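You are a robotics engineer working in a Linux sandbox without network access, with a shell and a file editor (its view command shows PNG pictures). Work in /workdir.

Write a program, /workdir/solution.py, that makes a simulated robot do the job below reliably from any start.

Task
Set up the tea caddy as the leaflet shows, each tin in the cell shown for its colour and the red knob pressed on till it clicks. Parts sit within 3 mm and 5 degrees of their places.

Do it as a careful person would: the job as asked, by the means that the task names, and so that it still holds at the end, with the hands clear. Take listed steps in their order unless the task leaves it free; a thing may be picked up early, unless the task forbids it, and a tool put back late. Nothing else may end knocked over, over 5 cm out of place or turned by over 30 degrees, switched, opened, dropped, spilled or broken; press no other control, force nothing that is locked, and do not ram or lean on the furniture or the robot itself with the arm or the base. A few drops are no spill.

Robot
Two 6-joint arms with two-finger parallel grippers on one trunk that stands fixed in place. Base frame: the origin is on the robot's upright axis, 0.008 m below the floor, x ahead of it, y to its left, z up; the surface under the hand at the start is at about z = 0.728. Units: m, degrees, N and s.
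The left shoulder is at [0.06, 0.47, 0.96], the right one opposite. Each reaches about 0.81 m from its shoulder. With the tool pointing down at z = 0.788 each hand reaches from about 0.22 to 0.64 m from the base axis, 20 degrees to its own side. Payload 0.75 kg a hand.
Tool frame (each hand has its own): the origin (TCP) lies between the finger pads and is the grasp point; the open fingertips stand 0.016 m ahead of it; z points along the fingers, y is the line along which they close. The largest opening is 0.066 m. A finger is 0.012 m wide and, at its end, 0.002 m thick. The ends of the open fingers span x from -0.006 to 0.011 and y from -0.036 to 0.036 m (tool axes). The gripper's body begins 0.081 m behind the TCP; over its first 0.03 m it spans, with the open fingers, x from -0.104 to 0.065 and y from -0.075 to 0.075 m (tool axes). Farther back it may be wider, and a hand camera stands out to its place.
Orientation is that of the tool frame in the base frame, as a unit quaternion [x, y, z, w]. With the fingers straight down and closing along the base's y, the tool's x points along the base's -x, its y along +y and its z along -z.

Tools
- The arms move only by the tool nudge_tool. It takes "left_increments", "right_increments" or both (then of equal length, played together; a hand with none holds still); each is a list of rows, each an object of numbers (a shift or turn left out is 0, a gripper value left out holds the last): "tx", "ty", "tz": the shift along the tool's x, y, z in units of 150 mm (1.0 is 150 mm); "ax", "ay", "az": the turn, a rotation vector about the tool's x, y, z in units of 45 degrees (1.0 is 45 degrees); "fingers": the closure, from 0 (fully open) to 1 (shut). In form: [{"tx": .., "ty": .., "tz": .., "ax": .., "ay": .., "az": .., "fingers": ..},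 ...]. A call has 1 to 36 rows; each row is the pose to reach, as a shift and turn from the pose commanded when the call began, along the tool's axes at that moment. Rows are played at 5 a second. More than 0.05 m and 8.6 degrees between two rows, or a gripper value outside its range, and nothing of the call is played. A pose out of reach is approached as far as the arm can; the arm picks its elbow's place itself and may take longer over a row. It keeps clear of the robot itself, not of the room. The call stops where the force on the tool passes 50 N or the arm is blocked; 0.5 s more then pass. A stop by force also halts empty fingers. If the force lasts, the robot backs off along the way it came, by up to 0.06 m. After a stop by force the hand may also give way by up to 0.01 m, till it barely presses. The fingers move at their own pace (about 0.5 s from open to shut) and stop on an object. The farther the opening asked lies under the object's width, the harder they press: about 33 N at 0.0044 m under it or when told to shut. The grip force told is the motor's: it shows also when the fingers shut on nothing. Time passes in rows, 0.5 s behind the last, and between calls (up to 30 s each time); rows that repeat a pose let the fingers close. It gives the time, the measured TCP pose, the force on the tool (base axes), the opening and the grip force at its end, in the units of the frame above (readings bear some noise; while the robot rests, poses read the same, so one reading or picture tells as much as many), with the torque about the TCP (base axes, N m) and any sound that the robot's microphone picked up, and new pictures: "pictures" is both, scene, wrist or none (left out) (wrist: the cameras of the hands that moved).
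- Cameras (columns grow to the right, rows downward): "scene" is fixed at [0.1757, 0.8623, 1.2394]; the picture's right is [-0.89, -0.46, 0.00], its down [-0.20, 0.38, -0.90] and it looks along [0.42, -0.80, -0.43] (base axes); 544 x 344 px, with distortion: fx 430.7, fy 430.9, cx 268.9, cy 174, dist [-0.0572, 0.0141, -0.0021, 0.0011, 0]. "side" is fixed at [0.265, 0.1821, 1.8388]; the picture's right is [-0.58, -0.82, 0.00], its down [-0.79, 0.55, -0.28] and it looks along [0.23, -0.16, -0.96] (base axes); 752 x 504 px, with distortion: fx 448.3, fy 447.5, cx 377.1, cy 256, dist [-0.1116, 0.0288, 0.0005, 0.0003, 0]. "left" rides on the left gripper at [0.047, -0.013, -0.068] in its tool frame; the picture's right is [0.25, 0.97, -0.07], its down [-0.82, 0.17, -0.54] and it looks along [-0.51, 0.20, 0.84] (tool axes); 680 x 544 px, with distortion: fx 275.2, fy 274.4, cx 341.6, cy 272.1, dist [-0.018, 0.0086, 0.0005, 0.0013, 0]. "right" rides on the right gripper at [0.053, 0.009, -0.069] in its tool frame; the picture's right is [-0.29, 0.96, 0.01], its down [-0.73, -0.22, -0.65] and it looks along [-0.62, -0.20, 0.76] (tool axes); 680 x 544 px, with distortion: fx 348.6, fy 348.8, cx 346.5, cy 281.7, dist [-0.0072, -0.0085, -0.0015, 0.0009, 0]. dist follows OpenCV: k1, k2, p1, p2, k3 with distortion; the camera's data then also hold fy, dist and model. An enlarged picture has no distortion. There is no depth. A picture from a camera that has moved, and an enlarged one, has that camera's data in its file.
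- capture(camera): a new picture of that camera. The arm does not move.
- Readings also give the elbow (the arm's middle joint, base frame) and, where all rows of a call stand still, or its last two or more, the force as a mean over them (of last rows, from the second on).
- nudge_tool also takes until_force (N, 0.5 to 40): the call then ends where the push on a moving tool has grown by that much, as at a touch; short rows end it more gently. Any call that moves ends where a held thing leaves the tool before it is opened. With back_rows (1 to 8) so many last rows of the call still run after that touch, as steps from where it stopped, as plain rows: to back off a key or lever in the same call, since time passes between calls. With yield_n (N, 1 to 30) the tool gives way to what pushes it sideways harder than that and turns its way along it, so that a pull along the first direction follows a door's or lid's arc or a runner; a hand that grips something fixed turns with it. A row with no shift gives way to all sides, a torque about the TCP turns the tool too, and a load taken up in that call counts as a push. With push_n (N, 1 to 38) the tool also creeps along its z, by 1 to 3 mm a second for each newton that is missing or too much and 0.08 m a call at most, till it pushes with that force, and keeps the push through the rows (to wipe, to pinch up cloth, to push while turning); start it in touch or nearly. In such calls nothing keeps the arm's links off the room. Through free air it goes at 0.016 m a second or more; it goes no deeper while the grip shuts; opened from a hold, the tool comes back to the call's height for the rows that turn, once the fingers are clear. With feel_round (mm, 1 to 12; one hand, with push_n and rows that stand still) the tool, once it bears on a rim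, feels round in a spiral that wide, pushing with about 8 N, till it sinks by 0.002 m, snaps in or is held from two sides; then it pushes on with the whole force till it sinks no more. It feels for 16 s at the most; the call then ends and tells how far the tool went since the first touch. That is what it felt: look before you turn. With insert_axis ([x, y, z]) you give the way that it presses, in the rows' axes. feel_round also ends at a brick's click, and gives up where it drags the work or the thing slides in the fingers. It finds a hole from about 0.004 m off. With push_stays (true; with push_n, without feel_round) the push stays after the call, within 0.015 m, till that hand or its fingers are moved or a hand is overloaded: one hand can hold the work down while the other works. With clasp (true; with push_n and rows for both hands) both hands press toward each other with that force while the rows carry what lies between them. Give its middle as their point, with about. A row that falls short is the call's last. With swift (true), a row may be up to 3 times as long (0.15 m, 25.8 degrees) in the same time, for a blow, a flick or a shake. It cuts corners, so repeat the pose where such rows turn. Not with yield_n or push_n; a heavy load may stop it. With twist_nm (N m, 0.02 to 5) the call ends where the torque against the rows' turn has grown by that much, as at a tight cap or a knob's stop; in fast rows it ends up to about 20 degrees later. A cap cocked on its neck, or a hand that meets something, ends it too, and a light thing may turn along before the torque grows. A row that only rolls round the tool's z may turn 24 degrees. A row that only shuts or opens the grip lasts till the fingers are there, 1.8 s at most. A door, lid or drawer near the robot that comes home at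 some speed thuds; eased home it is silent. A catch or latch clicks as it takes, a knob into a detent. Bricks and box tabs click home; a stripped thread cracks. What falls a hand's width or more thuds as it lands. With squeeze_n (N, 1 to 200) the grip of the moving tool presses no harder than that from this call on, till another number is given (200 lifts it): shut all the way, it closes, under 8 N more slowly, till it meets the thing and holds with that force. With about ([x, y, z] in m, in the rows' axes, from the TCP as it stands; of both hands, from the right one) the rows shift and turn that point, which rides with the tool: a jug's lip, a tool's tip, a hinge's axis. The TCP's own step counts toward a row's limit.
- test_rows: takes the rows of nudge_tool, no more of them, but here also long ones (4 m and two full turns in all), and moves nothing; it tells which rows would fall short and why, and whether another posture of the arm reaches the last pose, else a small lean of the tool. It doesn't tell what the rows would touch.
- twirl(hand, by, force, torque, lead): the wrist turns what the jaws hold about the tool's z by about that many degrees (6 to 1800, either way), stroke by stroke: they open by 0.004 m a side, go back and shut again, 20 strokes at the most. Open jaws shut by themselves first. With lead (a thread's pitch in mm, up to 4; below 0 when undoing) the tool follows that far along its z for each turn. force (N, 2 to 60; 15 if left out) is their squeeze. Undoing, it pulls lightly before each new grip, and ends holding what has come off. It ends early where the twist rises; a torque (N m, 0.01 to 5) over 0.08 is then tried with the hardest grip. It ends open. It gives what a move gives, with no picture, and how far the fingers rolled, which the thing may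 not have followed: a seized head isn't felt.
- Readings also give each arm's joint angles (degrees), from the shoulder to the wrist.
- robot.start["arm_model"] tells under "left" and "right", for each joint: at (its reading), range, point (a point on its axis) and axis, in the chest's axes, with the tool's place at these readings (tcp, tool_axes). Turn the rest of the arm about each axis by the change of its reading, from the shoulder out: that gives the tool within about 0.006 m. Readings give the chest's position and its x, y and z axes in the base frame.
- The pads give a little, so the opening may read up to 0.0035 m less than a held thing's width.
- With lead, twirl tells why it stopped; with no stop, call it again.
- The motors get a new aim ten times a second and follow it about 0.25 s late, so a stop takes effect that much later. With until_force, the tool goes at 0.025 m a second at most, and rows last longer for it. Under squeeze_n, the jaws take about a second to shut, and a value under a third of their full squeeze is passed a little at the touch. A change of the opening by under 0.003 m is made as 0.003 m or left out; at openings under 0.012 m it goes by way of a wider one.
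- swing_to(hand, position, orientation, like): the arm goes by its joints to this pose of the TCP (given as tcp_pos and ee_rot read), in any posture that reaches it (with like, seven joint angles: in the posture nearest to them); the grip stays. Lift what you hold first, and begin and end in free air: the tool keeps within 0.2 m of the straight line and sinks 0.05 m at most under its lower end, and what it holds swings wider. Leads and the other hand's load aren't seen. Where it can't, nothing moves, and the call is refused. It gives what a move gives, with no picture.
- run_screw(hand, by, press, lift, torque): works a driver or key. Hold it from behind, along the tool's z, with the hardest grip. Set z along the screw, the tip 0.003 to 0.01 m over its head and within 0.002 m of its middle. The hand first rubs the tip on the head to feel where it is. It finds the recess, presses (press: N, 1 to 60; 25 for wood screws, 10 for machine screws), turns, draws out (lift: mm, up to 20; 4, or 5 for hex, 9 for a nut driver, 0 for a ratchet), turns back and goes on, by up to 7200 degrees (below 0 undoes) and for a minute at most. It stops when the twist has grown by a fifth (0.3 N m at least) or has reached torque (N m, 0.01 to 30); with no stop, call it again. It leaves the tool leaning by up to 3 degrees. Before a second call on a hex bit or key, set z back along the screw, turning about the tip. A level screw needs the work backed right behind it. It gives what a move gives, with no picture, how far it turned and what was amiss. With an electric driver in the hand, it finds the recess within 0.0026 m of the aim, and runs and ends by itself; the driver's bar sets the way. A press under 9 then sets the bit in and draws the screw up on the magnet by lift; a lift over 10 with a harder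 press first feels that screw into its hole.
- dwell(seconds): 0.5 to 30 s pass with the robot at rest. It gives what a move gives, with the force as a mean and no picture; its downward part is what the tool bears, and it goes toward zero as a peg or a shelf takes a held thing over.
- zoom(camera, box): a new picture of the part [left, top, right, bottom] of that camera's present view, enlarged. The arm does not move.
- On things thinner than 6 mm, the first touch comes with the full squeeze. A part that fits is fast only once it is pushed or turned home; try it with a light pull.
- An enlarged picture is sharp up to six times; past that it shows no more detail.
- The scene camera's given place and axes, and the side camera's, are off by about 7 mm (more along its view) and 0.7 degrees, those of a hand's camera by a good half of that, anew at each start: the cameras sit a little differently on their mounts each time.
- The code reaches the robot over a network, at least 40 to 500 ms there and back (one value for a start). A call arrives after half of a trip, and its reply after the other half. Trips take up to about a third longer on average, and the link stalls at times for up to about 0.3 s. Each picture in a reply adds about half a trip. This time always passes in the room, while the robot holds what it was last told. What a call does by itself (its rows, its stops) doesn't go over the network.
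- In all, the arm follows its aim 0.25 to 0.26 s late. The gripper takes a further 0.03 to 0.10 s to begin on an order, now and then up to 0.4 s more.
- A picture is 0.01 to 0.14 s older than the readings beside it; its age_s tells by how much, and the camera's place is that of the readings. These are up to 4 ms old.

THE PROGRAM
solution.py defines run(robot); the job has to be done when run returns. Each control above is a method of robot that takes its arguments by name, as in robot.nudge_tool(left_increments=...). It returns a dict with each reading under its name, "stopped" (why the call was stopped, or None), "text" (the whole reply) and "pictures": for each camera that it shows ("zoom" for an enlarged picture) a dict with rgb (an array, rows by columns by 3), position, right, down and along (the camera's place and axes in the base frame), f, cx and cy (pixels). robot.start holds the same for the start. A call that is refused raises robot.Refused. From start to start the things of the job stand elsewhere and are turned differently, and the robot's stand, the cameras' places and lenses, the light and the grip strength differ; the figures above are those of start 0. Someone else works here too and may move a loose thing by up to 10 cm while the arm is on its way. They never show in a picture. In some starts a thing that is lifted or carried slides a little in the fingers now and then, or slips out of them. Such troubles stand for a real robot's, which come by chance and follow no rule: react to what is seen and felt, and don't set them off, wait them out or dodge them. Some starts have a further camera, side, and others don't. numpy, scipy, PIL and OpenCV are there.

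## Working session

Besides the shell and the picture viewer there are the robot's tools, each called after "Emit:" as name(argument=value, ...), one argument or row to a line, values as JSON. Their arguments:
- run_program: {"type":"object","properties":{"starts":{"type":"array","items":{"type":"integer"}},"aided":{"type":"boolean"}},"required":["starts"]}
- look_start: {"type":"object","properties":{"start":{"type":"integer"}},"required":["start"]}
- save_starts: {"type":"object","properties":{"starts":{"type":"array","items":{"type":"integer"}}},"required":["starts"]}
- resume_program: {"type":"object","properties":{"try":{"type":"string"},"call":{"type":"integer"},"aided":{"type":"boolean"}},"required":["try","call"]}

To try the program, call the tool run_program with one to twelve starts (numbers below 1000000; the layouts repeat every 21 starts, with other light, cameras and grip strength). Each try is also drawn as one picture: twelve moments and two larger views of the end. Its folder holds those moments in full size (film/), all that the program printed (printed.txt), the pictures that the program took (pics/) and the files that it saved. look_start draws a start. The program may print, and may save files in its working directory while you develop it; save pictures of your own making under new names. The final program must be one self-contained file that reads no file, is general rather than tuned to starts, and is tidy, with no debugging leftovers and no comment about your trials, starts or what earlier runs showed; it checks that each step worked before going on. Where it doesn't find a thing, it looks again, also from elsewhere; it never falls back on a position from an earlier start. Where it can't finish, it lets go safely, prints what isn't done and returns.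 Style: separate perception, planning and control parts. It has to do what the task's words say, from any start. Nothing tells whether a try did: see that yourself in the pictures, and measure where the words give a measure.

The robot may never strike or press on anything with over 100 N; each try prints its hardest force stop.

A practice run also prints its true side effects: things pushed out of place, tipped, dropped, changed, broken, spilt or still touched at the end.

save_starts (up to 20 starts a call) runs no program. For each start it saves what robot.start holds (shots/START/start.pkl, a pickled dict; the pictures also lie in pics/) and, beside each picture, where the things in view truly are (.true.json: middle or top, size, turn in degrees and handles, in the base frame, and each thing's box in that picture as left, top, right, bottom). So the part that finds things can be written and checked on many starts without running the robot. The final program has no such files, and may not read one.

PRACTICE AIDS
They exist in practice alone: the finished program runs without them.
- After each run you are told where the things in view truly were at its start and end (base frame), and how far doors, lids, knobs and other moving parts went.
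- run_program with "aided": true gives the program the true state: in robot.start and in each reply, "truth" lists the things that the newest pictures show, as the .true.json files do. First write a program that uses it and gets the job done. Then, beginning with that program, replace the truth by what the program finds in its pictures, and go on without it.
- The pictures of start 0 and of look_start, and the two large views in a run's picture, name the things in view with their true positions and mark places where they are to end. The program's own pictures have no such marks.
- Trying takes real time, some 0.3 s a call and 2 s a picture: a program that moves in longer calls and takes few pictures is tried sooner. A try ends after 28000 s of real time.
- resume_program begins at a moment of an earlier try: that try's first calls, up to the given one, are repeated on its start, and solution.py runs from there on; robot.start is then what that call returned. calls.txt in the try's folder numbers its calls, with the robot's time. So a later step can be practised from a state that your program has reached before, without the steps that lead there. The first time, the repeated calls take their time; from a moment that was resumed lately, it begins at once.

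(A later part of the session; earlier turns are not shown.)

Emit:
run_program(
  starts=[316,318,319,321,323,324,325,327,328,331,332,334],
  aided=true,
)

```text
start 316: the program ran to its end; ended at 1684 s after 1077 calls; force stops 0; side effects: none; picture: runs/044_start316/film.png
truly, at the start (base frame, m): tea caddy middle [0.593, 0.037, 0.805], turned -91.0 degrees; short divider middle [0.523, 0.42, 0.754], turned -117.0 degrees; short divider middle [0.561, 0.4, 0.754], turned -117.0 degrees; short divider middle [0.599, 0.381, 0.754], turned -117.0 degrees; long divider middle [0.637, 0.362, 0.754], turned -117.0 degrees; tea menu card middle [0.674, 0.342, 0.791], turned -117.0 degrees; assam tea tin middle [0.357, -0.154, 0.767], turned -141.0 degrees; green tea tin middle [0.743, -0.331, 0.767], turned -86.0 degrees; chamomile tea tin middle [0.618, -0.352, 0.767], turned -73.0 degrees; mint tea tin middle [0.415, -0.393, 0.767], turned -149.0 degrees; rooibos tea tin middle [0.672, -0.25, 0.767], turned -117.0 degrees; berry tea tin middle [0.578, -0.204, 0.767], turned -79.0 degrees; jasmine tea tin middle [0.587, -0.277, 0.767], turned -167.0 degrees; chai tea tin middle [0.717, -0.165, 0.767], turned -96.0 degrees; caddy handle middle [0.435, 0.049, 0.747], turned 11.0 degrees; handle knob middle [0.492, -0.157, 0.733], turned -127.0 degrees
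truly, at the end (base frame, m): tea caddy middle [0.287, 0.022, 0.805], turned -91.0 degrees; short divider middle [0.28, -0.047, 0.754], turned -1.0 degrees; short divider middle [0.281, 0.022, 0.754], turned 179.0 degrees; short divider middle [0.282, 0.091, 0.754], turned -1.0 degrees; long divider middle [0.281, 0.022, 0.754], turned -91.0 degrees; tea menu card middle [0.361, 0.022, 0.815], turned -91.0 degrees; assam tea tin middle [0.247, 0.126, 0.775], turned -43.0 degrees; green tea tin middle [0.248, 0.057, 0.775], turned -11.0 degrees; chamomile tea tin middle [0.246, -0.013, 0.775], turned -44.0 degrees; mint tea tin middle [0.245, -0.081, 0.775], turned 149.0 degrees; rooibos tea tin middle [0.317, 0.125, 0.775], turned -82.0 degrees; berry tea tin middle [0.317, 0.056, 0.775], turned 10.0 degrees; jasmine tea tin middle [0.315, -0.013, 0.775], turned -114.0 degrees; chai tea tin middle [0.315, -0.083, 0.775], turned 38.0 degrees; caddy handle middle [0.28, 0.018, 0.864], turned 179.0 degrees; handle knob middle [0.282, 0.191, 0.864], turned -1.0 degrees
53 TEST red . travel<hover<fetch<park<clear_be| 107 TEST shor. travel<hover<fetch<slot_in| 257 TEST long. move_by<withdraw<fetch<slot_in| 412  purple tin unseen. track<size_up<reach_for<pick<fet| 490 TEST whit. travel<hover<fetch<lower_tin<sta| 501  white tin lies another way round. size_up<reach_for<pick<fetch<low| 568 TEST blac. move_by<withdraw<fetch<lower_tin| 627 DROP play<follow<travel<hover<fetch<l| 874 TEST rod. travel<hover<fetch<thread_rod| 982 TEST knob. move_by<withdraw<fetch<park<plan| DONE 1073 JUDGE n=16 worst rod 2.1 tinbelief 1.1

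start 318: the program ran to its end; ended at 1522 s after 1005 calls; force stops 0; side effects: tea tin6 was dropped, not set down; tea tin0 was dropped, not set down; tea tin3 was dropped, not set down; picture: runs/044_start318/film.png
truly, at the start (base frame, m): tea caddy middle [0.598, 0.059, 0.79], turned -105.0 degrees; short divider middle [0.495, 0.379, 0.745], turned -82.0 degrees; short divider middle [0.533, 0.378, 0.745], turned -82.0 degrees; short divider middle [0.568, 0.4, 0.745], turned -82.0 degrees; long divider middle [0.607, 0.388, 0.745], turned -82.0 degrees; tea menu card middle [0.644, 0.393, 0.778], turned -82.0 degrees; assam tea tin middle [0.612, -0.118, 0.757], turned -117.0 degrees; green tea tin middle [0.391, -0.284, 0.757], turned -118.0 degrees; chamomile tea tin middle [0.484, -0.338, 0.757], turned -111.0 degrees; mint tea tin middle [0.523, -0.252, 0.757], turned -150.0 degrees; rooibos tea tin middle [0.471, -0.094, 0.757], turned -99.0 degrees; berry tea tin middle [0.613, -0.269, 0.757], turned -126.0 degrees; jasmine tea tin middle [0.637, -0.378, 0.757], turned -136.0 degrees; chai tea tin middle [0.344, -0.161, 0.757], turned -119.0 degrees; caddy handle middle [0.463, 0.111, 0.739], turned -7.0 degrees; handle knob middle [0.434, -0.161, 0.727], turned -106.0 degrees
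truly, at the end (base frame, m): tea caddy middle [0.3, 0.021, 0.79], turned -90.0 degrees; short divider middle [0.294, -0.039, 0.745], turned 180.0 degrees; short divider middle [0.295, 0.022, 0.745], turned 0.0 degrees; short divider middle [0.295, 0.083, 0.745], turned 180.0 degrees; long divider middle [0.295, 0.021, 0.745], turned 90.0 degrees; tea menu card middle [0.364, 0.02, 0.799], turned -90.0 degrees; assam tea tin middle [0.265, 0.113, 0.764], turned -97.0 degrees; green tea tin middle [0.265, 0.052, 0.764], turned -103.0 degrees; chamomile tea tin middle [0.265, -0.008, 0.764], turned -81.0 degrees; mint tea tin middle [0.264, -0.069, 0.764], turned 72.0 degrees; rooibos tea tin middle [0.327, 0.113, 0.764], turned -129.0 degrees; berry tea tin middle [0.326, 0.051, 0.764], turned -111.0 degrees; jasmine tea tin middle [0.326, -0.008, 0.764], turned 33.0 degrees; chai tea tin middle [0.325, -0.071, 0.764], turned 106.0 degrees; caddy handle middle [0.294, 0.018, 0.842], turned 180.0 degrees; handle knob middle [0.295, 0.171, 0.842], turned 0.0 degrees
116 TEST shor. travel<hover<fetch<slot_in| 250 TEST long. travel<hover<fetch<slot_in| 330 something is in the left hand's way. settle<reach_for<pick<fetch<slot| 486 TEST whit. travel<hover<fetch<lower_tin<sta| 572 TEST red . travel<hover<fetch<lower_tin<sta| 714 TEST teal. travel<hover<fetch<lower_tin<sta| 792 TEST rod. move_by<withdraw<fetch<thread_ro| 910 TEST knob. travel<hover<fetch<park<plan_sma| DONE 1001 JUDGE n=16 worst card 1.9 tinbelief 1.0

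start 319: the program ran to its end; ended at 1776 s after 1029 calls; force stops 0; side effects: none; picture: runs/044_start319/film.png
truly, at the start (base frame, m): tea caddy middle [0.621, 0.12, 0.812], turned -84.0 degrees; short divider middle [0.428, 0.393, 0.761], turned -72.0 degrees; short divider middle [0.467, 0.406, 0.761], turned -72.0 degrees; short divider middle [0.507, 0.419, 0.761], turned -72.0 degrees; long divider middle [0.547, 0.432, 0.761], turned -72.0 degrees; tea menu card middle [0.587, 0.445, 0.799], turned -72.0 degrees; assam tea tin middle [0.576, -0.214, 0.774], turned -131.0 degrees; green tea tin middle [0.718, -0.124, 0.774], turned -73.0 degrees; chamomile tea tin middle [0.652, -0.342, 0.774], turned -43.0 degrees; mint tea tin middle [0.612, -0.104, 0.774], turned -100.0 degrees; rooibos tea tin middle [0.672, -0.252, 0.774], turned -87.0 degrees; berry tea tin middle [0.494, -0.327, 0.774], turned -74.0 degrees; jasmine tea tin middle [0.423, -0.168, 0.774], turned -101.0 degrees; chai tea tin middle [0.751, -0.238, 0.774], turned -110.0 degrees; caddy handle middle [0.478, 0.102, 0.755], turned -1.0 degrees; handle knob middle [0.366, 0.022, 0.741], turned -112.0 degrees
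truly, at the end (base frame, m): tea caddy middle [0.304, 0.018, 0.812], turned -91.0 degrees; short divider middle [0.297, -0.05, 0.761], turned 179.0 degrees; short divider middle [0.299, 0.018, 0.761], turned -1.0 degrees; short divider middle [0.3, 0.086, 0.761], turned -1.0 degrees; long divider middle [0.298, 0.018, 0.761], turned -91.0 degrees; tea menu card middle [0.378, 0.017, 0.822], turned -91.0 degrees; assam tea tin middle [0.266, 0.121, 0.783], turned -102.0 degrees; green tea tin middle [0.266, 0.052, 0.783], turned -118.0 degrees; chamomile tea tin middle [0.265, -0.015, 0.783], turned 2.0 degrees; mint tea tin middle [0.264, -0.084, 0.783], turned 154.0 degrees; rooibos tea tin middle [0.333, 0.119, 0.783], turned -57.0 degrees; berry tea tin middle [0.332, 0.052, 0.783], turned 93.0 degrees; jasmine tea tin middle [0.333, -0.017, 0.783], turned -116.0 degrees; chai tea tin middle [0.331, -0.084, 0.783], turned 40.0 degrees; caddy handle middle [0.298, 0.014, 0.87], turned -1.0 degrees; handle knob middle [0.3, 0.185, 0.87], turned -1.0 degrees
89 TEST knob. travel<hover<fetch<park<clear_be| 164 TEST shor. travel<hover<fetch<slot_in| 300 TEST long. travel<hover<fetch<slot_in| 445 TEST purp. travel<hover<fetch<lower_tin<sta| 662 TEST red . travel<hover<fetch<lower_tin<sta| 790 TEST yell. move_by<withdraw<fetch<lower_tin| 876 TEST rod. travel<hover<fetch<thread_rod| DONE 1025 JUDGE n=16 worst knob 1.5 tinbelief 0.9

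start 321: the program ran to its end; ended at 423 s after 194 calls; force stops 0; side effects: none; picture: runs/044_start321/film.png
truly, at the start (base frame, m): tea caddy middle [0.565, -0.02, 0.805], turned -99.0 degrees; short divider middle [0.404, 0.379, 0.759], turned -117.0 degrees; short divider middle [0.439, 0.362, 0.759], turned -117.0 degrees; short divider middle [0.473, 0.344, 0.759], turned -117.0 degrees; long divider middle [0.508, 0.327, 0.759], turned -117.0 degrees; tea menu card middle [0.542, 0.31, 0.793], turned -117.0 degrees; assam tea tin middle [0.347, -0.175, 0.771], turned -133.0 degrees; green tea tin middle [0.63, -0.3, 0.771], turned -49.0 degrees; chamomile tea tin middle [0.712, -0.195, 0.771], turned -31.0 degrees; mint tea tin middle [0.525, -0.331, 0.771], turned -112.0 degrees; rooibos tea tin middle [0.649, -0.236, 0.771], turned -80.0 degrees; berry tea tin middle [0.613, -0.376, 0.771], turned -86.0 degrees; jasmine tea tin middle [0.454, -0.314, 0.771], turned -98.0 degrees; chai tea tin middle [0.724, -0.335, 0.771], turned -79.0 degrees; caddy handle middle [0.432, 0.038, 0.753], turned -7.0 degrees; handle knob middle [0.398, -0.194, 0.74], turned -94.0 degrees
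truly, at the end (base frame, m): tea caddy middle [0.289, 0.021, 0.805], turned -89.0 degrees; short divider middle [0.403, 0.162, 0.732], turned -113.0 degrees; short divider middle [0.439, 0.362, 0.759], turned -117.0 degrees; short divider middle [0.473, 0.344, 0.759], turned -117.0 degrees; long divider middle [0.508, 0.327, 0.759], turned -117.0 degrees; tea menu card middle [0.542, 0.31, 0.793], turned -117.0 degrees; assam tea tin middle [0.442, -0.437, 0.771], turned -178.0 degrees; green tea tin middle [0.63, -0.3, 0.771], turned -49.0 degrees; chamomile tea tin middle [0.712, -0.195, 0.771], turned -31.0 degrees; mint tea tin middle [0.525, -0.331, 0.771], turned -112.0 degrees; rooibos tea tin middle [0.649, -0.236, 0.771], turned -80.0 degrees; berry tea tin middle [0.613, -0.376, 0.771], turned -86.0 degrees; jasmine tea tin middle [0.454, -0.314, 0.771], turned -98.0 degrees; chai tea tin middle [0.724, -0.335, 0.771], turned -79.0 degrees; caddy handle middle [0.431, 0.038, 0.753], turned -8.0 degrees; handle knob middle [0.398, -0.194, 0.74], turned -94.0 degrees
111 TEST shor. travel<hover<fetch<slot_in| 118 no grip for the short divider. plan_lift<pass_on<plan_plate<slo| 125 no grip for the short divider. plan_lift<pass_on<plan_plate<slo| 134 no grip for the short divider. plan_lift<pass_on<plan_plate<slo| 143 no grip for the short divider. plan_lift<pass_on<plan_plate<slo| 152 no grip for the short divider. plan_lift<pass_on<plan_plate<slo| 161 no grip for the short divider. plan_lift<pass_on<plan_plate<slo| 170 no grip for the short divider. plan_lift<pass_on<plan_plate<slo| 179 no grip for the short divider. plan_lift<pass_on<plan_plate<slo| 188 no grip for the short divider. plan_lift<pass_on<plan_plate<slo| GAVE UP JUDGE n=1 worst caddy 0.0

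start 323: the program ran to its end; ended at 1854 s after 1030 calls; force stops 0; side effects: none; picture: runs/044_start323/film.png
truly, at the start (base frame, m): tea caddy middle [0.622, 0.097, 0.792], turned -103.0 degrees; short divider middle [0.49, 0.427, 0.742], turned -106.0 degrees; short divider middle [0.53, 0.42, 0.742], turned -106.0 degrees; short divider middle [0.57, 0.409, 0.742], turned -106.0 degrees; long divider middle [0.609, 0.397, 0.742], turned -106.0 degrees; tea menu card middle [0.648, 0.386, 0.779], turned -106.0 degrees; assam tea tin middle [0.635, -0.176, 0.755], turned -114.0 degrees; green tea tin middle [0.561, -0.371, 0.755], turned -126.0 degrees; chamomile tea tin middle [0.431, -0.365, 0.755], turned -81.0 degrees; mint tea tin middle [0.433, -0.249, 0.755], turned -101.0 degrees; rooibos tea tin middle [0.725, -0.152, 0.755], turned -72.0 degrees; berry tea tin middle [0.737, -0.247, 0.755], turned -76.0 degrees; jasmine tea tin middle [0.549, -0.249, 0.755], turned -123.0 degrees; chai tea tin middle [0.624, -0.247, 0.755], turned -89.0 degrees; caddy handle middle [0.468, 0.136, 0.736], turned 177.0 degrees; handle knob middle [0.57, -0.154, 0.722], turned -85.0 degrees
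truly, at the end (base frame, m): tea caddy middle [0.304, 0.021, 0.792], turned -90.0 degrees; short divider middle [0.298, -0.045, 0.742], turned 180.0 degrees; short divider middle [0.298, 0.021, 0.742], turned 180.0 degrees; short divider middle [0.299, 0.088, 0.742], turned 180.0 degrees; long divider middle [0.299, 0.022, 0.742], turned -90.0 degrees; tea menu card middle [0.376, 0.021, 0.801], turned -90.0 degrees; assam tea tin middle [0.265, 0.12, 0.763], turned -85.0 degrees; green tea tin middle [0.265, 0.055, 0.763], turned 1.0 degrees; chamomile tea tin middle [0.266, -0.013, 0.763], turned -52.0 degrees; mint tea tin middle [0.265, -0.078, 0.763], turned -176.0 degrees; rooibos tea tin middle [0.333, 0.12, 0.763], turned 14.0 degrees; berry tea tin middle [0.331, 0.055, 0.763], turned -62.0 degrees; jasmine tea tin middle [0.332, -0.012, 0.763], turned -118.0 degrees; chai tea tin middle [0.332, -0.08, 0.763], turned 40.0 degrees; caddy handle middle [0.298, 0.017, 0.849], turned 0.0 degrees; handle knob middle [0.298, 0.184, 0.849], turned 0.0 degrees
89 TEST shor. travel<hover<fetch<slot_in| 248 TEST long. travel<hover<fetch<slot_in| 363 TEST oran. move_by<withdraw<fetch<park<plan| 504 TEST blac. travel<hover<fetch<lower_tin<sta| 651 TEST gree. travel<hover<fetch<lower_tin<sta| 662  right hand can't reach its place. line<settle<reach_for<pick<fetch| 813 TEST rod. move_by<withdraw<fetch<thread_ro| 930 TEST knob. move_by<withdraw<fetch<park<plan| DONE 1026 JUDGE n=16 worst black tin 1.7 tinbelief 1.0

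start 324: the program ran to its end; ended at 1670 s after 1121 calls; force stops 0; side effects: none; picture: runs/044_start324/film.png
truly, at the start (base frame, m): tea caddy middle [0.579, -0.058, 0.797], turned -88.0 degrees; short divider middle [0.513, 0.28, 0.746], turned -74.0 degrees; short divider middle [0.553, 0.292, 0.746], turned -74.0 degrees; short divider middle [0.594, 0.303, 0.746], turned -74.0 degrees; long divider middle [0.634, 0.315, 0.746], turned -74.0 degrees; tea menu card middle [0.675, 0.327, 0.783], turned -74.0 degrees; assam tea tin middle [0.403, -0.461, 0.759], turned -131.0 degrees; green tea tin middle [0.664, -0.379, 0.759], turned -148.0 degrees; chamomile tea tin middle [0.36, -0.304, 0.759], turned -60.0 degrees; mint tea tin middle [0.569, -0.261, 0.759], turned -103.0 degrees; rooibos tea tin middle [0.444, -0.201, 0.759], turned -94.0 degrees; berry tea tin middle [0.487, -0.465, 0.759], turned -81.0 degrees; jasmine tea tin middle [0.72, -0.225, 0.759], turned -110.0 degrees; chai tea tin middle [0.52, -0.361, 0.759], turned -109.0 degrees; caddy handle middle [0.418, 0.016, 0.739], turned -168.0 degrees; handle knob middle [0.434, -0.285, 0.725], turned -94.0 degrees
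truly, at the end (base frame, m): tea caddy middle [0.271, 0.0, 0.797], turned -93.0 degrees; short divider middle [0.261, -0.068, 0.746], turned 177.0 degrees; short divider middle [0.265, 0.0, 0.746], turned -3.0 degrees; short divider middle [0.268, 0.068, 0.746], turned 177.0 degrees; long divider middle [0.265, -0.001, 0.746], turned -93.0 degrees; tea menu card middle [0.342, -0.005, 0.806], turned -93.0 degrees; assam tea tin middle [0.236, 0.106, 0.767], turned 77.0 degrees; green tea tin middle [0.233, 0.035, 0.767], turned -34.0 degrees; chamomile tea tin middle [0.23, -0.032, 0.767], turned -47.0 degrees; mint tea tin middle [0.225, -0.101, 0.767], turned -180.0 degrees; rooibos tea tin middle [0.304, 0.099, 0.767], turned 143.0 degrees; berry tea tin middle [0.301, 0.032, 0.767], turned 2.0 degrees; jasmine tea tin middle [0.298, -0.036, 0.767], turned 164.0 degrees; chai tea tin middle [0.294, -0.104, 0.767], turned 144.0 degrees; caddy handle middle [0.263, -0.004, 0.855], turned 177.0 degrees; handle knob middle [0.272, 0.167, 0.855], turned -3.0 degrees
105 TEST shor. travel<hover<fetch<slot_in| 254 TEST long. travel<hover<fetch<slot_in| 403 TEST purp. move_by<withdraw<fetch<lower_tin| 458 TEST whit. travel<hover<fetch<lower_tin<sta| 612 TEST yell. move_by<withdraw<fetch<lower_tin| 823 TEST rod. travel<hover<fetch<thread_rod| 831 no free way for the right hand. travel<hover<reach_for<pick<fetc| 839 no free way for the right hand. travel<hover<reach_for<pick<fetc| 849 no free way for the right hand. travel<hover<reach_for<pick<fetc| 859 no free way for the right hand. travel<hover<reach_for<pick<fetc| 869 no free way for the right hand. travel<hover<reach_for<pick<fetc| 879 no free way for the right hand. travel<hover<reach_for<pick<fetc| 889 no free way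 for the right hand. travel<hover<reach_for<pick<fetc| 909 a pose was out of reach. play<follow<settle<reach_for<pic| 1026 TEST knob. travel<hover<fetch<park<plan_sma| DONE 1117 JUDGE n=16 worst card 2.5 tinbelief 1.0

start 325: the program ran to its end; ended at 1911 s after 1178 calls; force stops 0; side effects: none; picture: runs/044_start325/film.png
truly, at the start (base frame, m): tea caddy middle [0.558, 0.011, 0.8], turned -119.0 degrees; short divider middle [0.395, 0.334, 0.752], turned -83.0 degrees; short divider middle [0.434, 0.339, 0.752], turned -83.0 degrees; short divider middle [0.472, 0.344, 0.752], turned -83.0 degrees; long divider middle [0.511, 0.349, 0.752], turned -83.0 degrees; tea menu card middle [0.55, 0.354, 0.787], turned -83.0 degrees; assam tea tin middle [0.67, -0.401, 0.765], turned -102.0 degrees; green tea tin middle [0.499, -0.416, 0.765], turned -111.0 degrees; chamomile tea tin middle [0.514, -0.206, 0.765], turned -66.0 degrees; mint tea tin middle [0.392, -0.436, 0.765], turned -91.0 degrees; rooibos tea tin middle [0.341, -0.201, 0.765], turned -129.0 degrees; berry tea tin middle [0.509, -0.309, 0.765], turned -57.0 degrees; jasmine tea tin middle [0.656, -0.235, 0.765], turned -112.0 degrees; chai tea tin middle [0.601, -0.322, 0.765], turned -68.0 degrees; caddy handle middle [0.412, 0.067, 0.746], turned 164.0 degrees; handle knob middle [0.423, -0.188, 0.733], turned -114.0 degrees
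truly, at the end (base frame, m): tea caddy middle [0.277, 0.022, 0.8], turned -90.0 degrees; short divider middle [0.271, -0.041, 0.752], turned 180.0 degrees; short divider middle [0.271, 0.022, 0.752], turned 0.0 degrees; short divider middle [0.271, 0.086, 0.752], turned 180.0 degrees; long divider middle [0.271, 0.022, 0.752], turned 90.0 degrees; tea menu card middle [0.345, 0.021, 0.808], turned -90.0 degrees; assam tea tin middle [0.24, 0.117, 0.772], turned -79.0 degrees; green tea tin middle [0.241, 0.054, 0.772], turned -61.0 degrees; chamomile tea tin middle [0.24, -0.009, 0.772], turned 75.0 degrees; mint tea tin middle [0.239, -0.072, 0.772], turned -137.0 degrees; rooibos tea tin middle [0.303, 0.117, 0.772], turned 124.0 degrees; berry tea tin middle [0.302, 0.054, 0.772], turned -43.0 degrees; jasmine tea tin middle [0.304, -0.009, 0.772], turned -78.0 degrees; chai tea tin middle [0.303, -0.073, 0.772], turned -172.0 degrees; caddy handle middle [0.27, 0.019, 0.854], turned 180.0 degrees; handle knob middle [0.271, 0.177, 0.854], turned 0.0 degrees
93 TEST shor. travel<hover<fetch<slot_in| 156 DROP play<follow<travel<hover<fetch<s| 267 TEST long. move_by<withdraw<fetch<slot_in| 335 DROP play<follow<move_by<withdraw<fet| 394 TEST oran. move_by<withdraw<fetch<lower_tin| 497 DROP play<follow<travel<hover<fetch<l| 538 DROP play<follow<travel<hover<fetch<l| 689 TEST red . travel<hover<fetch<lower_tin<sta| 797 TEST yell. travel<hover<fetch<lower_tin<sta| 817 DROP play<follow<move_by<withdraw<fet| 953 TEST rod. travel<hover<fetch<thread_rod| 1068 TEST knob. move_by<withdraw<fetch<park<plan| 1089 DROP play<follow<travel<hover<fetch<p| DONE 1174 JUDGE n=16 worst green tin 1.5 tinbelief 0.8

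start 327: the program ran to its end; ended at 2169 s after 1084 calls; force stops 0; side effects: none; picture: runs/044_start327/film.png
truly, at the start (base frame, m): tea caddy middle [0.597, -0.041, 0.808], turned -93.0 degrees; short divider middle [0.448, 0.277, 0.756], turned -79.0 degrees; short divider middle [0.49, 0.285, 0.756], turned -79.0 degrees; short divider middle [0.532, 0.293, 0.756], turned -79.0 degrees; long divider middle [0.574, 0.3, 0.756], turned -79.0 degrees; tea menu card middle [0.616, 0.308, 0.794], turned -79.0 degrees; assam tea tin middle [0.501, -0.354, 0.77], turned -121.0 degrees; green tea tin middle [0.492, -0.47, 0.77], turned -83.0 degrees; chamomile tea tin middle [0.487, -0.268, 0.77], turned -84.0 degrees; mint tea tin middle [0.698, -0.383, 0.77], turned -106.0 degrees; rooibos tea tin middle [0.299, -0.291, 0.77], turned -77.0 degrees; berry tea tin middle [0.627, -0.272, 0.77], turned -113.0 degrees; jasmine tea tin middle [0.408, -0.341, 0.77], turned -135.0 degrees; chai tea tin middle [0.738, -0.315, 0.77], turned -96.0 degrees; caddy handle middle [0.418, 0.001, 0.75], turned 171.0 degrees; handle knob middle [0.428, -0.228, 0.736], turned -87.0 degrees
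truly, at the end (base frame, m): tea caddy middle [0.283, 0.017, 0.808], turned -90.0 degrees; short divider middle [0.276, -0.053, 0.756], turned 0.0 degrees; short divider middle [0.277, 0.017, 0.756], turned 0.0 degrees; short divider middle [0.277, 0.086, 0.756], turned -1.0 degrees; long divider middle [0.277, 0.017, 0.756], turned -90.0 degrees; tea menu card middle [0.355, 0.015, 0.818], turned -90.0 degrees; assam tea tin middle [0.242, 0.121, 0.778], turned -118.0 degrees; green tea tin middle [0.242, 0.052, 0.778], turned -38.0 degrees; chamomile tea tin middle [0.243, -0.018, 0.778], turned -58.0 degrees; mint tea tin middle [0.241, -0.088, 0.778], turned -121.0 degrees; rooibos tea tin middle [0.312, 0.122, 0.778], turned 118.0 degrees; berry tea tin middle [0.312, 0.051, 0.778], turned -113.0 degrees; jasmine tea tin middle [0.311, -0.018, 0.778], turned 62.0 degrees; chai tea tin middle [0.31, -0.089, 0.778], turned 40.0 degrees; caddy handle middle [0.276, 0.013, 0.868], turned 180.0 degrees; handle knob middle [0.277, 0.187, 0.868], turned -1.0 degrees
95 TEST shor. travel<hover<fetch<slot_in| 258 TEST long. travel<hover<fetch<slot_in| 378 TEST oran. move_by<withdraw<fetch<lower_tin| 517 TEST whit. move_by<withdraw<fetch<lower_tin| 615 TEST red . travel<hover<fetch<lower_tin<sta| 871 TEST rod. move_by<withdraw<fetch<thread_ro| 992 TEST knob. move_by<withdraw<fetch<park<plan| DONE 1080 JUDGE n=16 worst card 2.9 tinbelief 1.2

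start 328: the program ran to its end; ended at 1656 s after 954 calls; force stops 0; side effects: none; picture: runs/044_start328/film.png
truly, at the start (base frame, m): tea caddy middle [0.585, -0.05, 0.79], turned -116.0 degrees; short divider middle [0.475, 0.318, 0.741], turned -104.0 degrees; short divider middle [0.514, 0.308, 0.741], turned -104.0 degrees; short divider middle [0.553, 0.299, 0.741], turned -104.0 degrees; long divider middle [0.592, 0.289, 0.741], turned -104.0 degrees; tea menu card middle [0.631, 0.279, 0.776], turned -104.0 degrees; assam tea tin middle [0.52, -0.409, 0.753], turned -142.0 degrees; green tea tin middle [0.703, -0.281, 0.753], turned -81.0 degrees; chamomile tea tin middle [0.344, -0.242, 0.753], turned -92.0 degrees; mint tea tin middle [0.636, -0.251, 0.753], turned -83.0 degrees; rooibos tea tin middle [0.537, -0.326, 0.753], turned -81.0 degrees; berry tea tin middle [0.396, -0.426, 0.753], turned -92.0 degrees; jasmine tea tin middle [0.596, -0.451, 0.753], turned -107.0 degrees; chai tea tin middle [0.698, -0.354, 0.753], turned -107.0 degrees; caddy handle middle [0.452, 0.005, 0.735], turned 165.0 degrees; handle knob middle [0.543, -0.263, 0.721], turned -74.0 degrees
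truly, at the end (base frame, m): tea caddy middle [0.295, 0.025, 0.79], turned -90.0 degrees; short divider middle [0.289, -0.041, 0.741], turned 0.0 degrees; short divider middle [0.289, 0.024, 0.741], turned 0.0 degrees; short divider middle [0.289, 0.09, 0.741], turned 0.0 degrees; long divider middle [0.288, 0.024, 0.741], turned -90.0 degrees; tea menu card middle [0.365, 0.026, 0.799], turned -90.0 degrees; assam tea tin middle [0.256, 0.122, 0.761], turned 83.0 degrees; green tea tin middle [0.256, 0.057, 0.761], turned -6.0 degrees; chamomile tea tin middle [0.256, -0.008, 0.761], turned -96.0 degrees; mint tea tin middle [0.257, -0.074, 0.761], turned 80.0 degrees; rooibos tea tin middle [0.322, 0.124, 0.761], turned -20.0 degrees; berry tea tin middle [0.322, 0.057, 0.761], turned 115.0 degrees; jasmine tea tin middle [0.321, -0.008, 0.761], turned -68.0 degrees; chai tea tin middle [0.322, -0.073, 0.761], turned 133.0 degrees; caddy handle middle [0.289, 0.021, 0.845], turned -180.0 degrees; handle knob middle [0.288, 0.185, 0.845], turned 0.0 degrees
91 TEST shor. travel<hover<fetch<slot_in| 113  left hand can't reach its place. line<settle<insert<slot_in| 270 TEST long. travel<hover<fetch<slot_in| 421 TEST purp. travel<hover<fetch<lower_tin<sta| 476 DROP play<follow<travel<hover<fetch<l| 651 TEST teal. travel<hover<fetch<lower_tin<sta| 728 TEST rod. travel<hover<fetch<thread_rod| 860 TEST knob. move_by<withdraw<fetch<park<plan| DONE 950 JUDGE n=16 worst orange tin 1.9 tinbelief 0.9

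start 331: the program ran to its end; ended at 1213 s after 689 calls; force stops 0; side effects: tea knob on the floor; picture: runs/044_start331/film.png
truly, at the start (base frame, m): tea caddy middle [0.584, -0.062, 0.791], turned -90.0 degrees; short divider middle [0.463, 0.266, 0.745], turned -64.0 degrees; short divider middle [0.497, 0.283, 0.745], turned -64.0 degrees; short divider middle [0.531, 0.299, 0.745], turned -64.0 degrees; long divider middle [0.565, 0.316, 0.745], turned -64.0 degrees; tea menu card middle [0.599, 0.332, 0.779], turned -64.0 degrees; assam tea tin middle [0.646, -0.398, 0.757], turned -117.0 degrees; green tea tin middle [0.582, -0.486, 0.757], turned -105.0 degrees; chamomile tea tin middle [0.587, -0.285, 0.757], turned -49.0 degrees; mint tea tin middle [0.49, -0.381, 0.757], turned -105.0 degrees; rooibos tea tin middle [0.709, -0.152, 0.757], turned -83.0 degrees; berry tea tin middle [0.412, -0.367, 0.757], turned -34.0 degrees; jasmine tea tin middle [0.33, -0.331, 0.757], turned -134.0 degrees; chai tea tin middle [0.387, -0.436, 0.757], turned -53.0 degrees; caddy handle middle [0.439, -0.052, 0.739], turned 1.0 degrees; handle knob middle [0.445, -0.286, 0.727], turned -79.0 degrees
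truly, at the end (base frame, m): tea caddy middle [0.295, 0.019, 0.791], turned -90.0 degrees; short divider middle [0.29, -0.043, 0.745], turned 0.0 degrees; short divider middle [0.29, 0.018, 0.745], turned 0.0 degrees; short divider middle [0.29, 0.08, 0.745], turned -180.0 degrees; long divider middle [0.29, 0.019, 0.745], turned -90.0 degrees; tea menu card middle [0.361, 0.018, 0.799], turned -90.0 degrees; assam tea tin middle [0.646, -0.398, 0.757], turned -117.0 degrees; green tea tin middle [0.582, -0.486, 0.757], turned -105.0 degrees; chamomile tea tin middle [0.587, -0.285, 0.757], turned -49.0 degrees; mint tea tin middle [0.49, -0.381, 0.757], turned -105.0 degrees; rooibos tea tin middle [0.32, 0.112, 0.764], turned -68.0 degrees; berry tea tin middle [0.432, -0.214, 0.739], turned -8.0 degrees; jasmine tea tin middle [0.33, -0.331, 0.757], turned -134.0 degrees; chai tea tin middle [0.387, -0.436, 0.757], turned -53.0 degrees; caddy handle middle [0.638, 0.091, 0.727], turned -162.0 degrees; divider rack middle [0.526, 0.298, 0.73], turned -63.0 degrees
86 TEST shor. move_by<withdraw<fetch<slot_in| 214 TEST long. travel<hover<fetch<slot_in| 368 TEST purp. travel<hover<fetch<lower_tin<sta| 389  knob unseen. review<recover| 410  knob unseen. review<recover| 452  knob isn't found. survey<recover| 473  knob unseen. review<recover| 515  knob isn't found. survey<recover| 557  knob isn't found. survey<recover| 599  knob isn't found. survey<recover| 641  knob isn't found. survey<recover| 683  knob isn't found. survey<recover| GAVE UP JUDGE n=7 worst orange tin 2.0 tinbelief 1.1

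start 332: the program ran to its end; ended at 1796 s after 1083 calls; force stops 0; side effects: none; picture: runs/044_start332/film.png
truly, at the start (base frame, m): tea caddy middle [0.582, -0.119, 0.805], turned -118.0 degrees; short divider middle [0.437, 0.273, 0.757], turned -95.0 degrees; short divider middle [0.476, 0.27, 0.757], turned -95.0 degrees; short divider middle [0.515, 0.267, 0.757], turned -95.0 degrees; long divider middle [0.554, 0.264, 0.757], turned -95.0 degrees; tea menu card middle [0.594, 0.261, 0.792], turned -95.0 degrees; assam tea tin middle [0.595, -0.309, 0.77], turned -99.0 degrees; green tea tin middle [0.712, -0.264, 0.77], turned -77.0 degrees; chamomile tea tin middle [0.615, -0.503, 0.77], turned -54.0 degrees; mint tea tin middle [0.337, -0.354, 0.77], turned -122.0 degrees; rooibos tea tin middle [0.374, -0.521, 0.77], turned -76.0 degrees; berry tea tin middle [0.48, -0.386, 0.77], turned -64.0 degrees; jasmine tea tin middle [0.671, -0.424, 0.77], turned -81.0 degrees; chai tea tin middle [0.565, -0.394, 0.77], turned -105.0 degrees; caddy handle middle [0.422, 0.0, 0.745], turned 153.0 degrees; handle knob middle [0.306, -0.22, 0.738], turned -117.0 degrees
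truly, at the end (base frame, m): tea caddy middle [0.291, 0.033, 0.805], turned -91.0 degrees; short divider middle [0.285, -0.032, 0.757], turned -1.0 degrees; short divider middle [0.286, 0.033, 0.757], turned -1.0 degrees; short divider middle [0.287, 0.097, 0.757], turned -1.0 degrees; long divider middle [0.286, 0.033, 0.757], turned 89.0 degrees; tea menu card middle [0.358, 0.031, 0.814], turned -91.0 degrees; assam tea tin middle [0.256, 0.129, 0.778], turned -159.0 degrees; green tea tin middle [0.256, 0.065, 0.778], turned -18.0 degrees; chamomile tea tin middle [0.254, 0.0, 0.778], turned -10.0 degrees; mint tea tin middle [0.254, -0.063, 0.778], turned 97.0 degrees; rooibos tea tin middle [0.319, 0.129, 0.778], turned -38.0 degrees; berry tea tin middle [0.318, 0.064, 0.778], turned -79.0 degrees; jasmine tea tin middle [0.319, -0.001, 0.778], turned 108.0 degrees; chai tea tin middle [0.317, -0.064, 0.778], turned 149.0 degrees; caddy handle middle [0.285, 0.029, 0.86], turned -1.0 degrees; handle knob middle [0.287, 0.189, 0.86], turned -1.0 degrees
93 TEST shor. travel<hover<fetch<slot_in| 267 TEST long. travel<hover<fetch<slot_in| 385 TEST oran. travel<hover<fetch<lower_tin<sta| 493 TEST whit. move_by<withdraw<fetch<lower_tin| 775 TEST teal. move_by<withdraw<fetch<lower_tin| 877 TEST rod. travel<hover<fetch<thread_rod| 983 TEST knob. travel<hover<fetch<park<plan_sma| 991 no free way for the right hand. travel<hover<reach_for<pick<fetc| DONE 1079 JUDGE n=16 worst card 2.5 tinbelief 0.8

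start 334: the program ran to its end; ended at 1683 s after 992 calls; force stops 0; side effects: none; picture: runs/044_start334/film.png
truly, at the start (base frame, m): tea caddy middle [0.572, -0.029, 0.796], turned -95.0 degrees; short divider middle [0.417, 0.301, 0.75], turned -114.0 degrees; short divider middle [0.455, 0.298, 0.75], turned -114.0 degrees; short divider middle [0.49, 0.282, 0.75], turned -114.0 degrees; long divider middle [0.524, 0.267, 0.75], turned -114.0 degrees; tea menu card middle [0.558, 0.252, 0.783], turned -114.0 degrees; assam tea tin middle [0.744, -0.302, 0.762], turned -92.0 degrees; green tea tin middle [0.571, -0.458, 0.762], turned -139.0 degrees; chamomile tea tin middle [0.643, -0.437, 0.762], turned -32.0 degrees; mint tea tin middle [0.398, -0.338, 0.762], turned -95.0 degrees; rooibos tea tin middle [0.687, -0.161, 0.762], turned -73.0 degrees; berry tea tin middle [0.62, -0.247, 0.762], turned -38.0 degrees; jasmine tea tin middle [0.296, -0.3, 0.762], turned -113.0 degrees; chai tea tin middle [0.532, -0.336, 0.762], turned -114.0 degrees; caddy handle middle [0.415, -0.02, 0.744], turned -172.0 degrees; handle knob middle [0.466, -0.291, 0.732], turned -81.0 degrees
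truly, at the end (base frame, m): tea caddy middle [0.28, 0.031, 0.796], turned -88.0 degrees; short divider middle [0.277, -0.03, 0.75], turned 3.0 degrees; short divider middle [0.275, 0.031, 0.75], turned -177.0 degrees; short divider middle [0.272, 0.092, 0.75], turned -178.0 degrees; long divider middle [0.275, 0.031, 0.75], turned 92.0 degrees; tea menu card middle [0.346, 0.033, 0.804], turned -88.0 degrees; assam tea tin middle [0.241, 0.12, 0.769], turned -21.0 degrees; green tea tin middle [0.243, 0.059, 0.769], turned -93.0 degrees; chamomile tea tin middle [0.246, 0.0, 0.769], turned 14.0 degrees; mint tea tin middle [0.248, -0.063, 0.769], turned -153.0 degrees; rooibos tea tin middle [0.301, 0.123, 0.769], turned 137.0 degrees; berry tea tin middle [0.304, 0.064, 0.769], turned -22.0 degrees; jasmine tea tin middle [0.306, 0.002, 0.769], turned 67.0 degrees; chai tea tin middle [0.31, -0.059, 0.769], turned -61.0 degrees; caddy handle middle [0.274, 0.028, 0.848], turned 2.0 degrees; handle knob middle [0.268, 0.18, 0.848], turned 2.0 degrees
98 TEST shor. travel<hover<fetch<slot_in| 229 TEST long. travel<hover<fetch<slot_in| 332 TEST oran. travel<hover<fetch<lower_tin<sta| 447 TEST blac. travel<hover<fetch<lower_tin<sta| 538  red tin unseen. track<size_up<reach_for<pick<fet| 680 TEST teal. move_by<withdraw<fetch<lower_tin| 731 TEST rod. travel<hover<fetch<thread_rod| 747 something is in the right hand's way. settle<reach_for<pick<fetch<thre| 760 something is in the right hand's way. settle<reach_for<pick<fetch<thre| 894 TEST knob. travel<hover<fetch<park<plan_sma| DONE 988 JUDGE n=16 worst teal tin 1.8 tinbelief 0.8
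```

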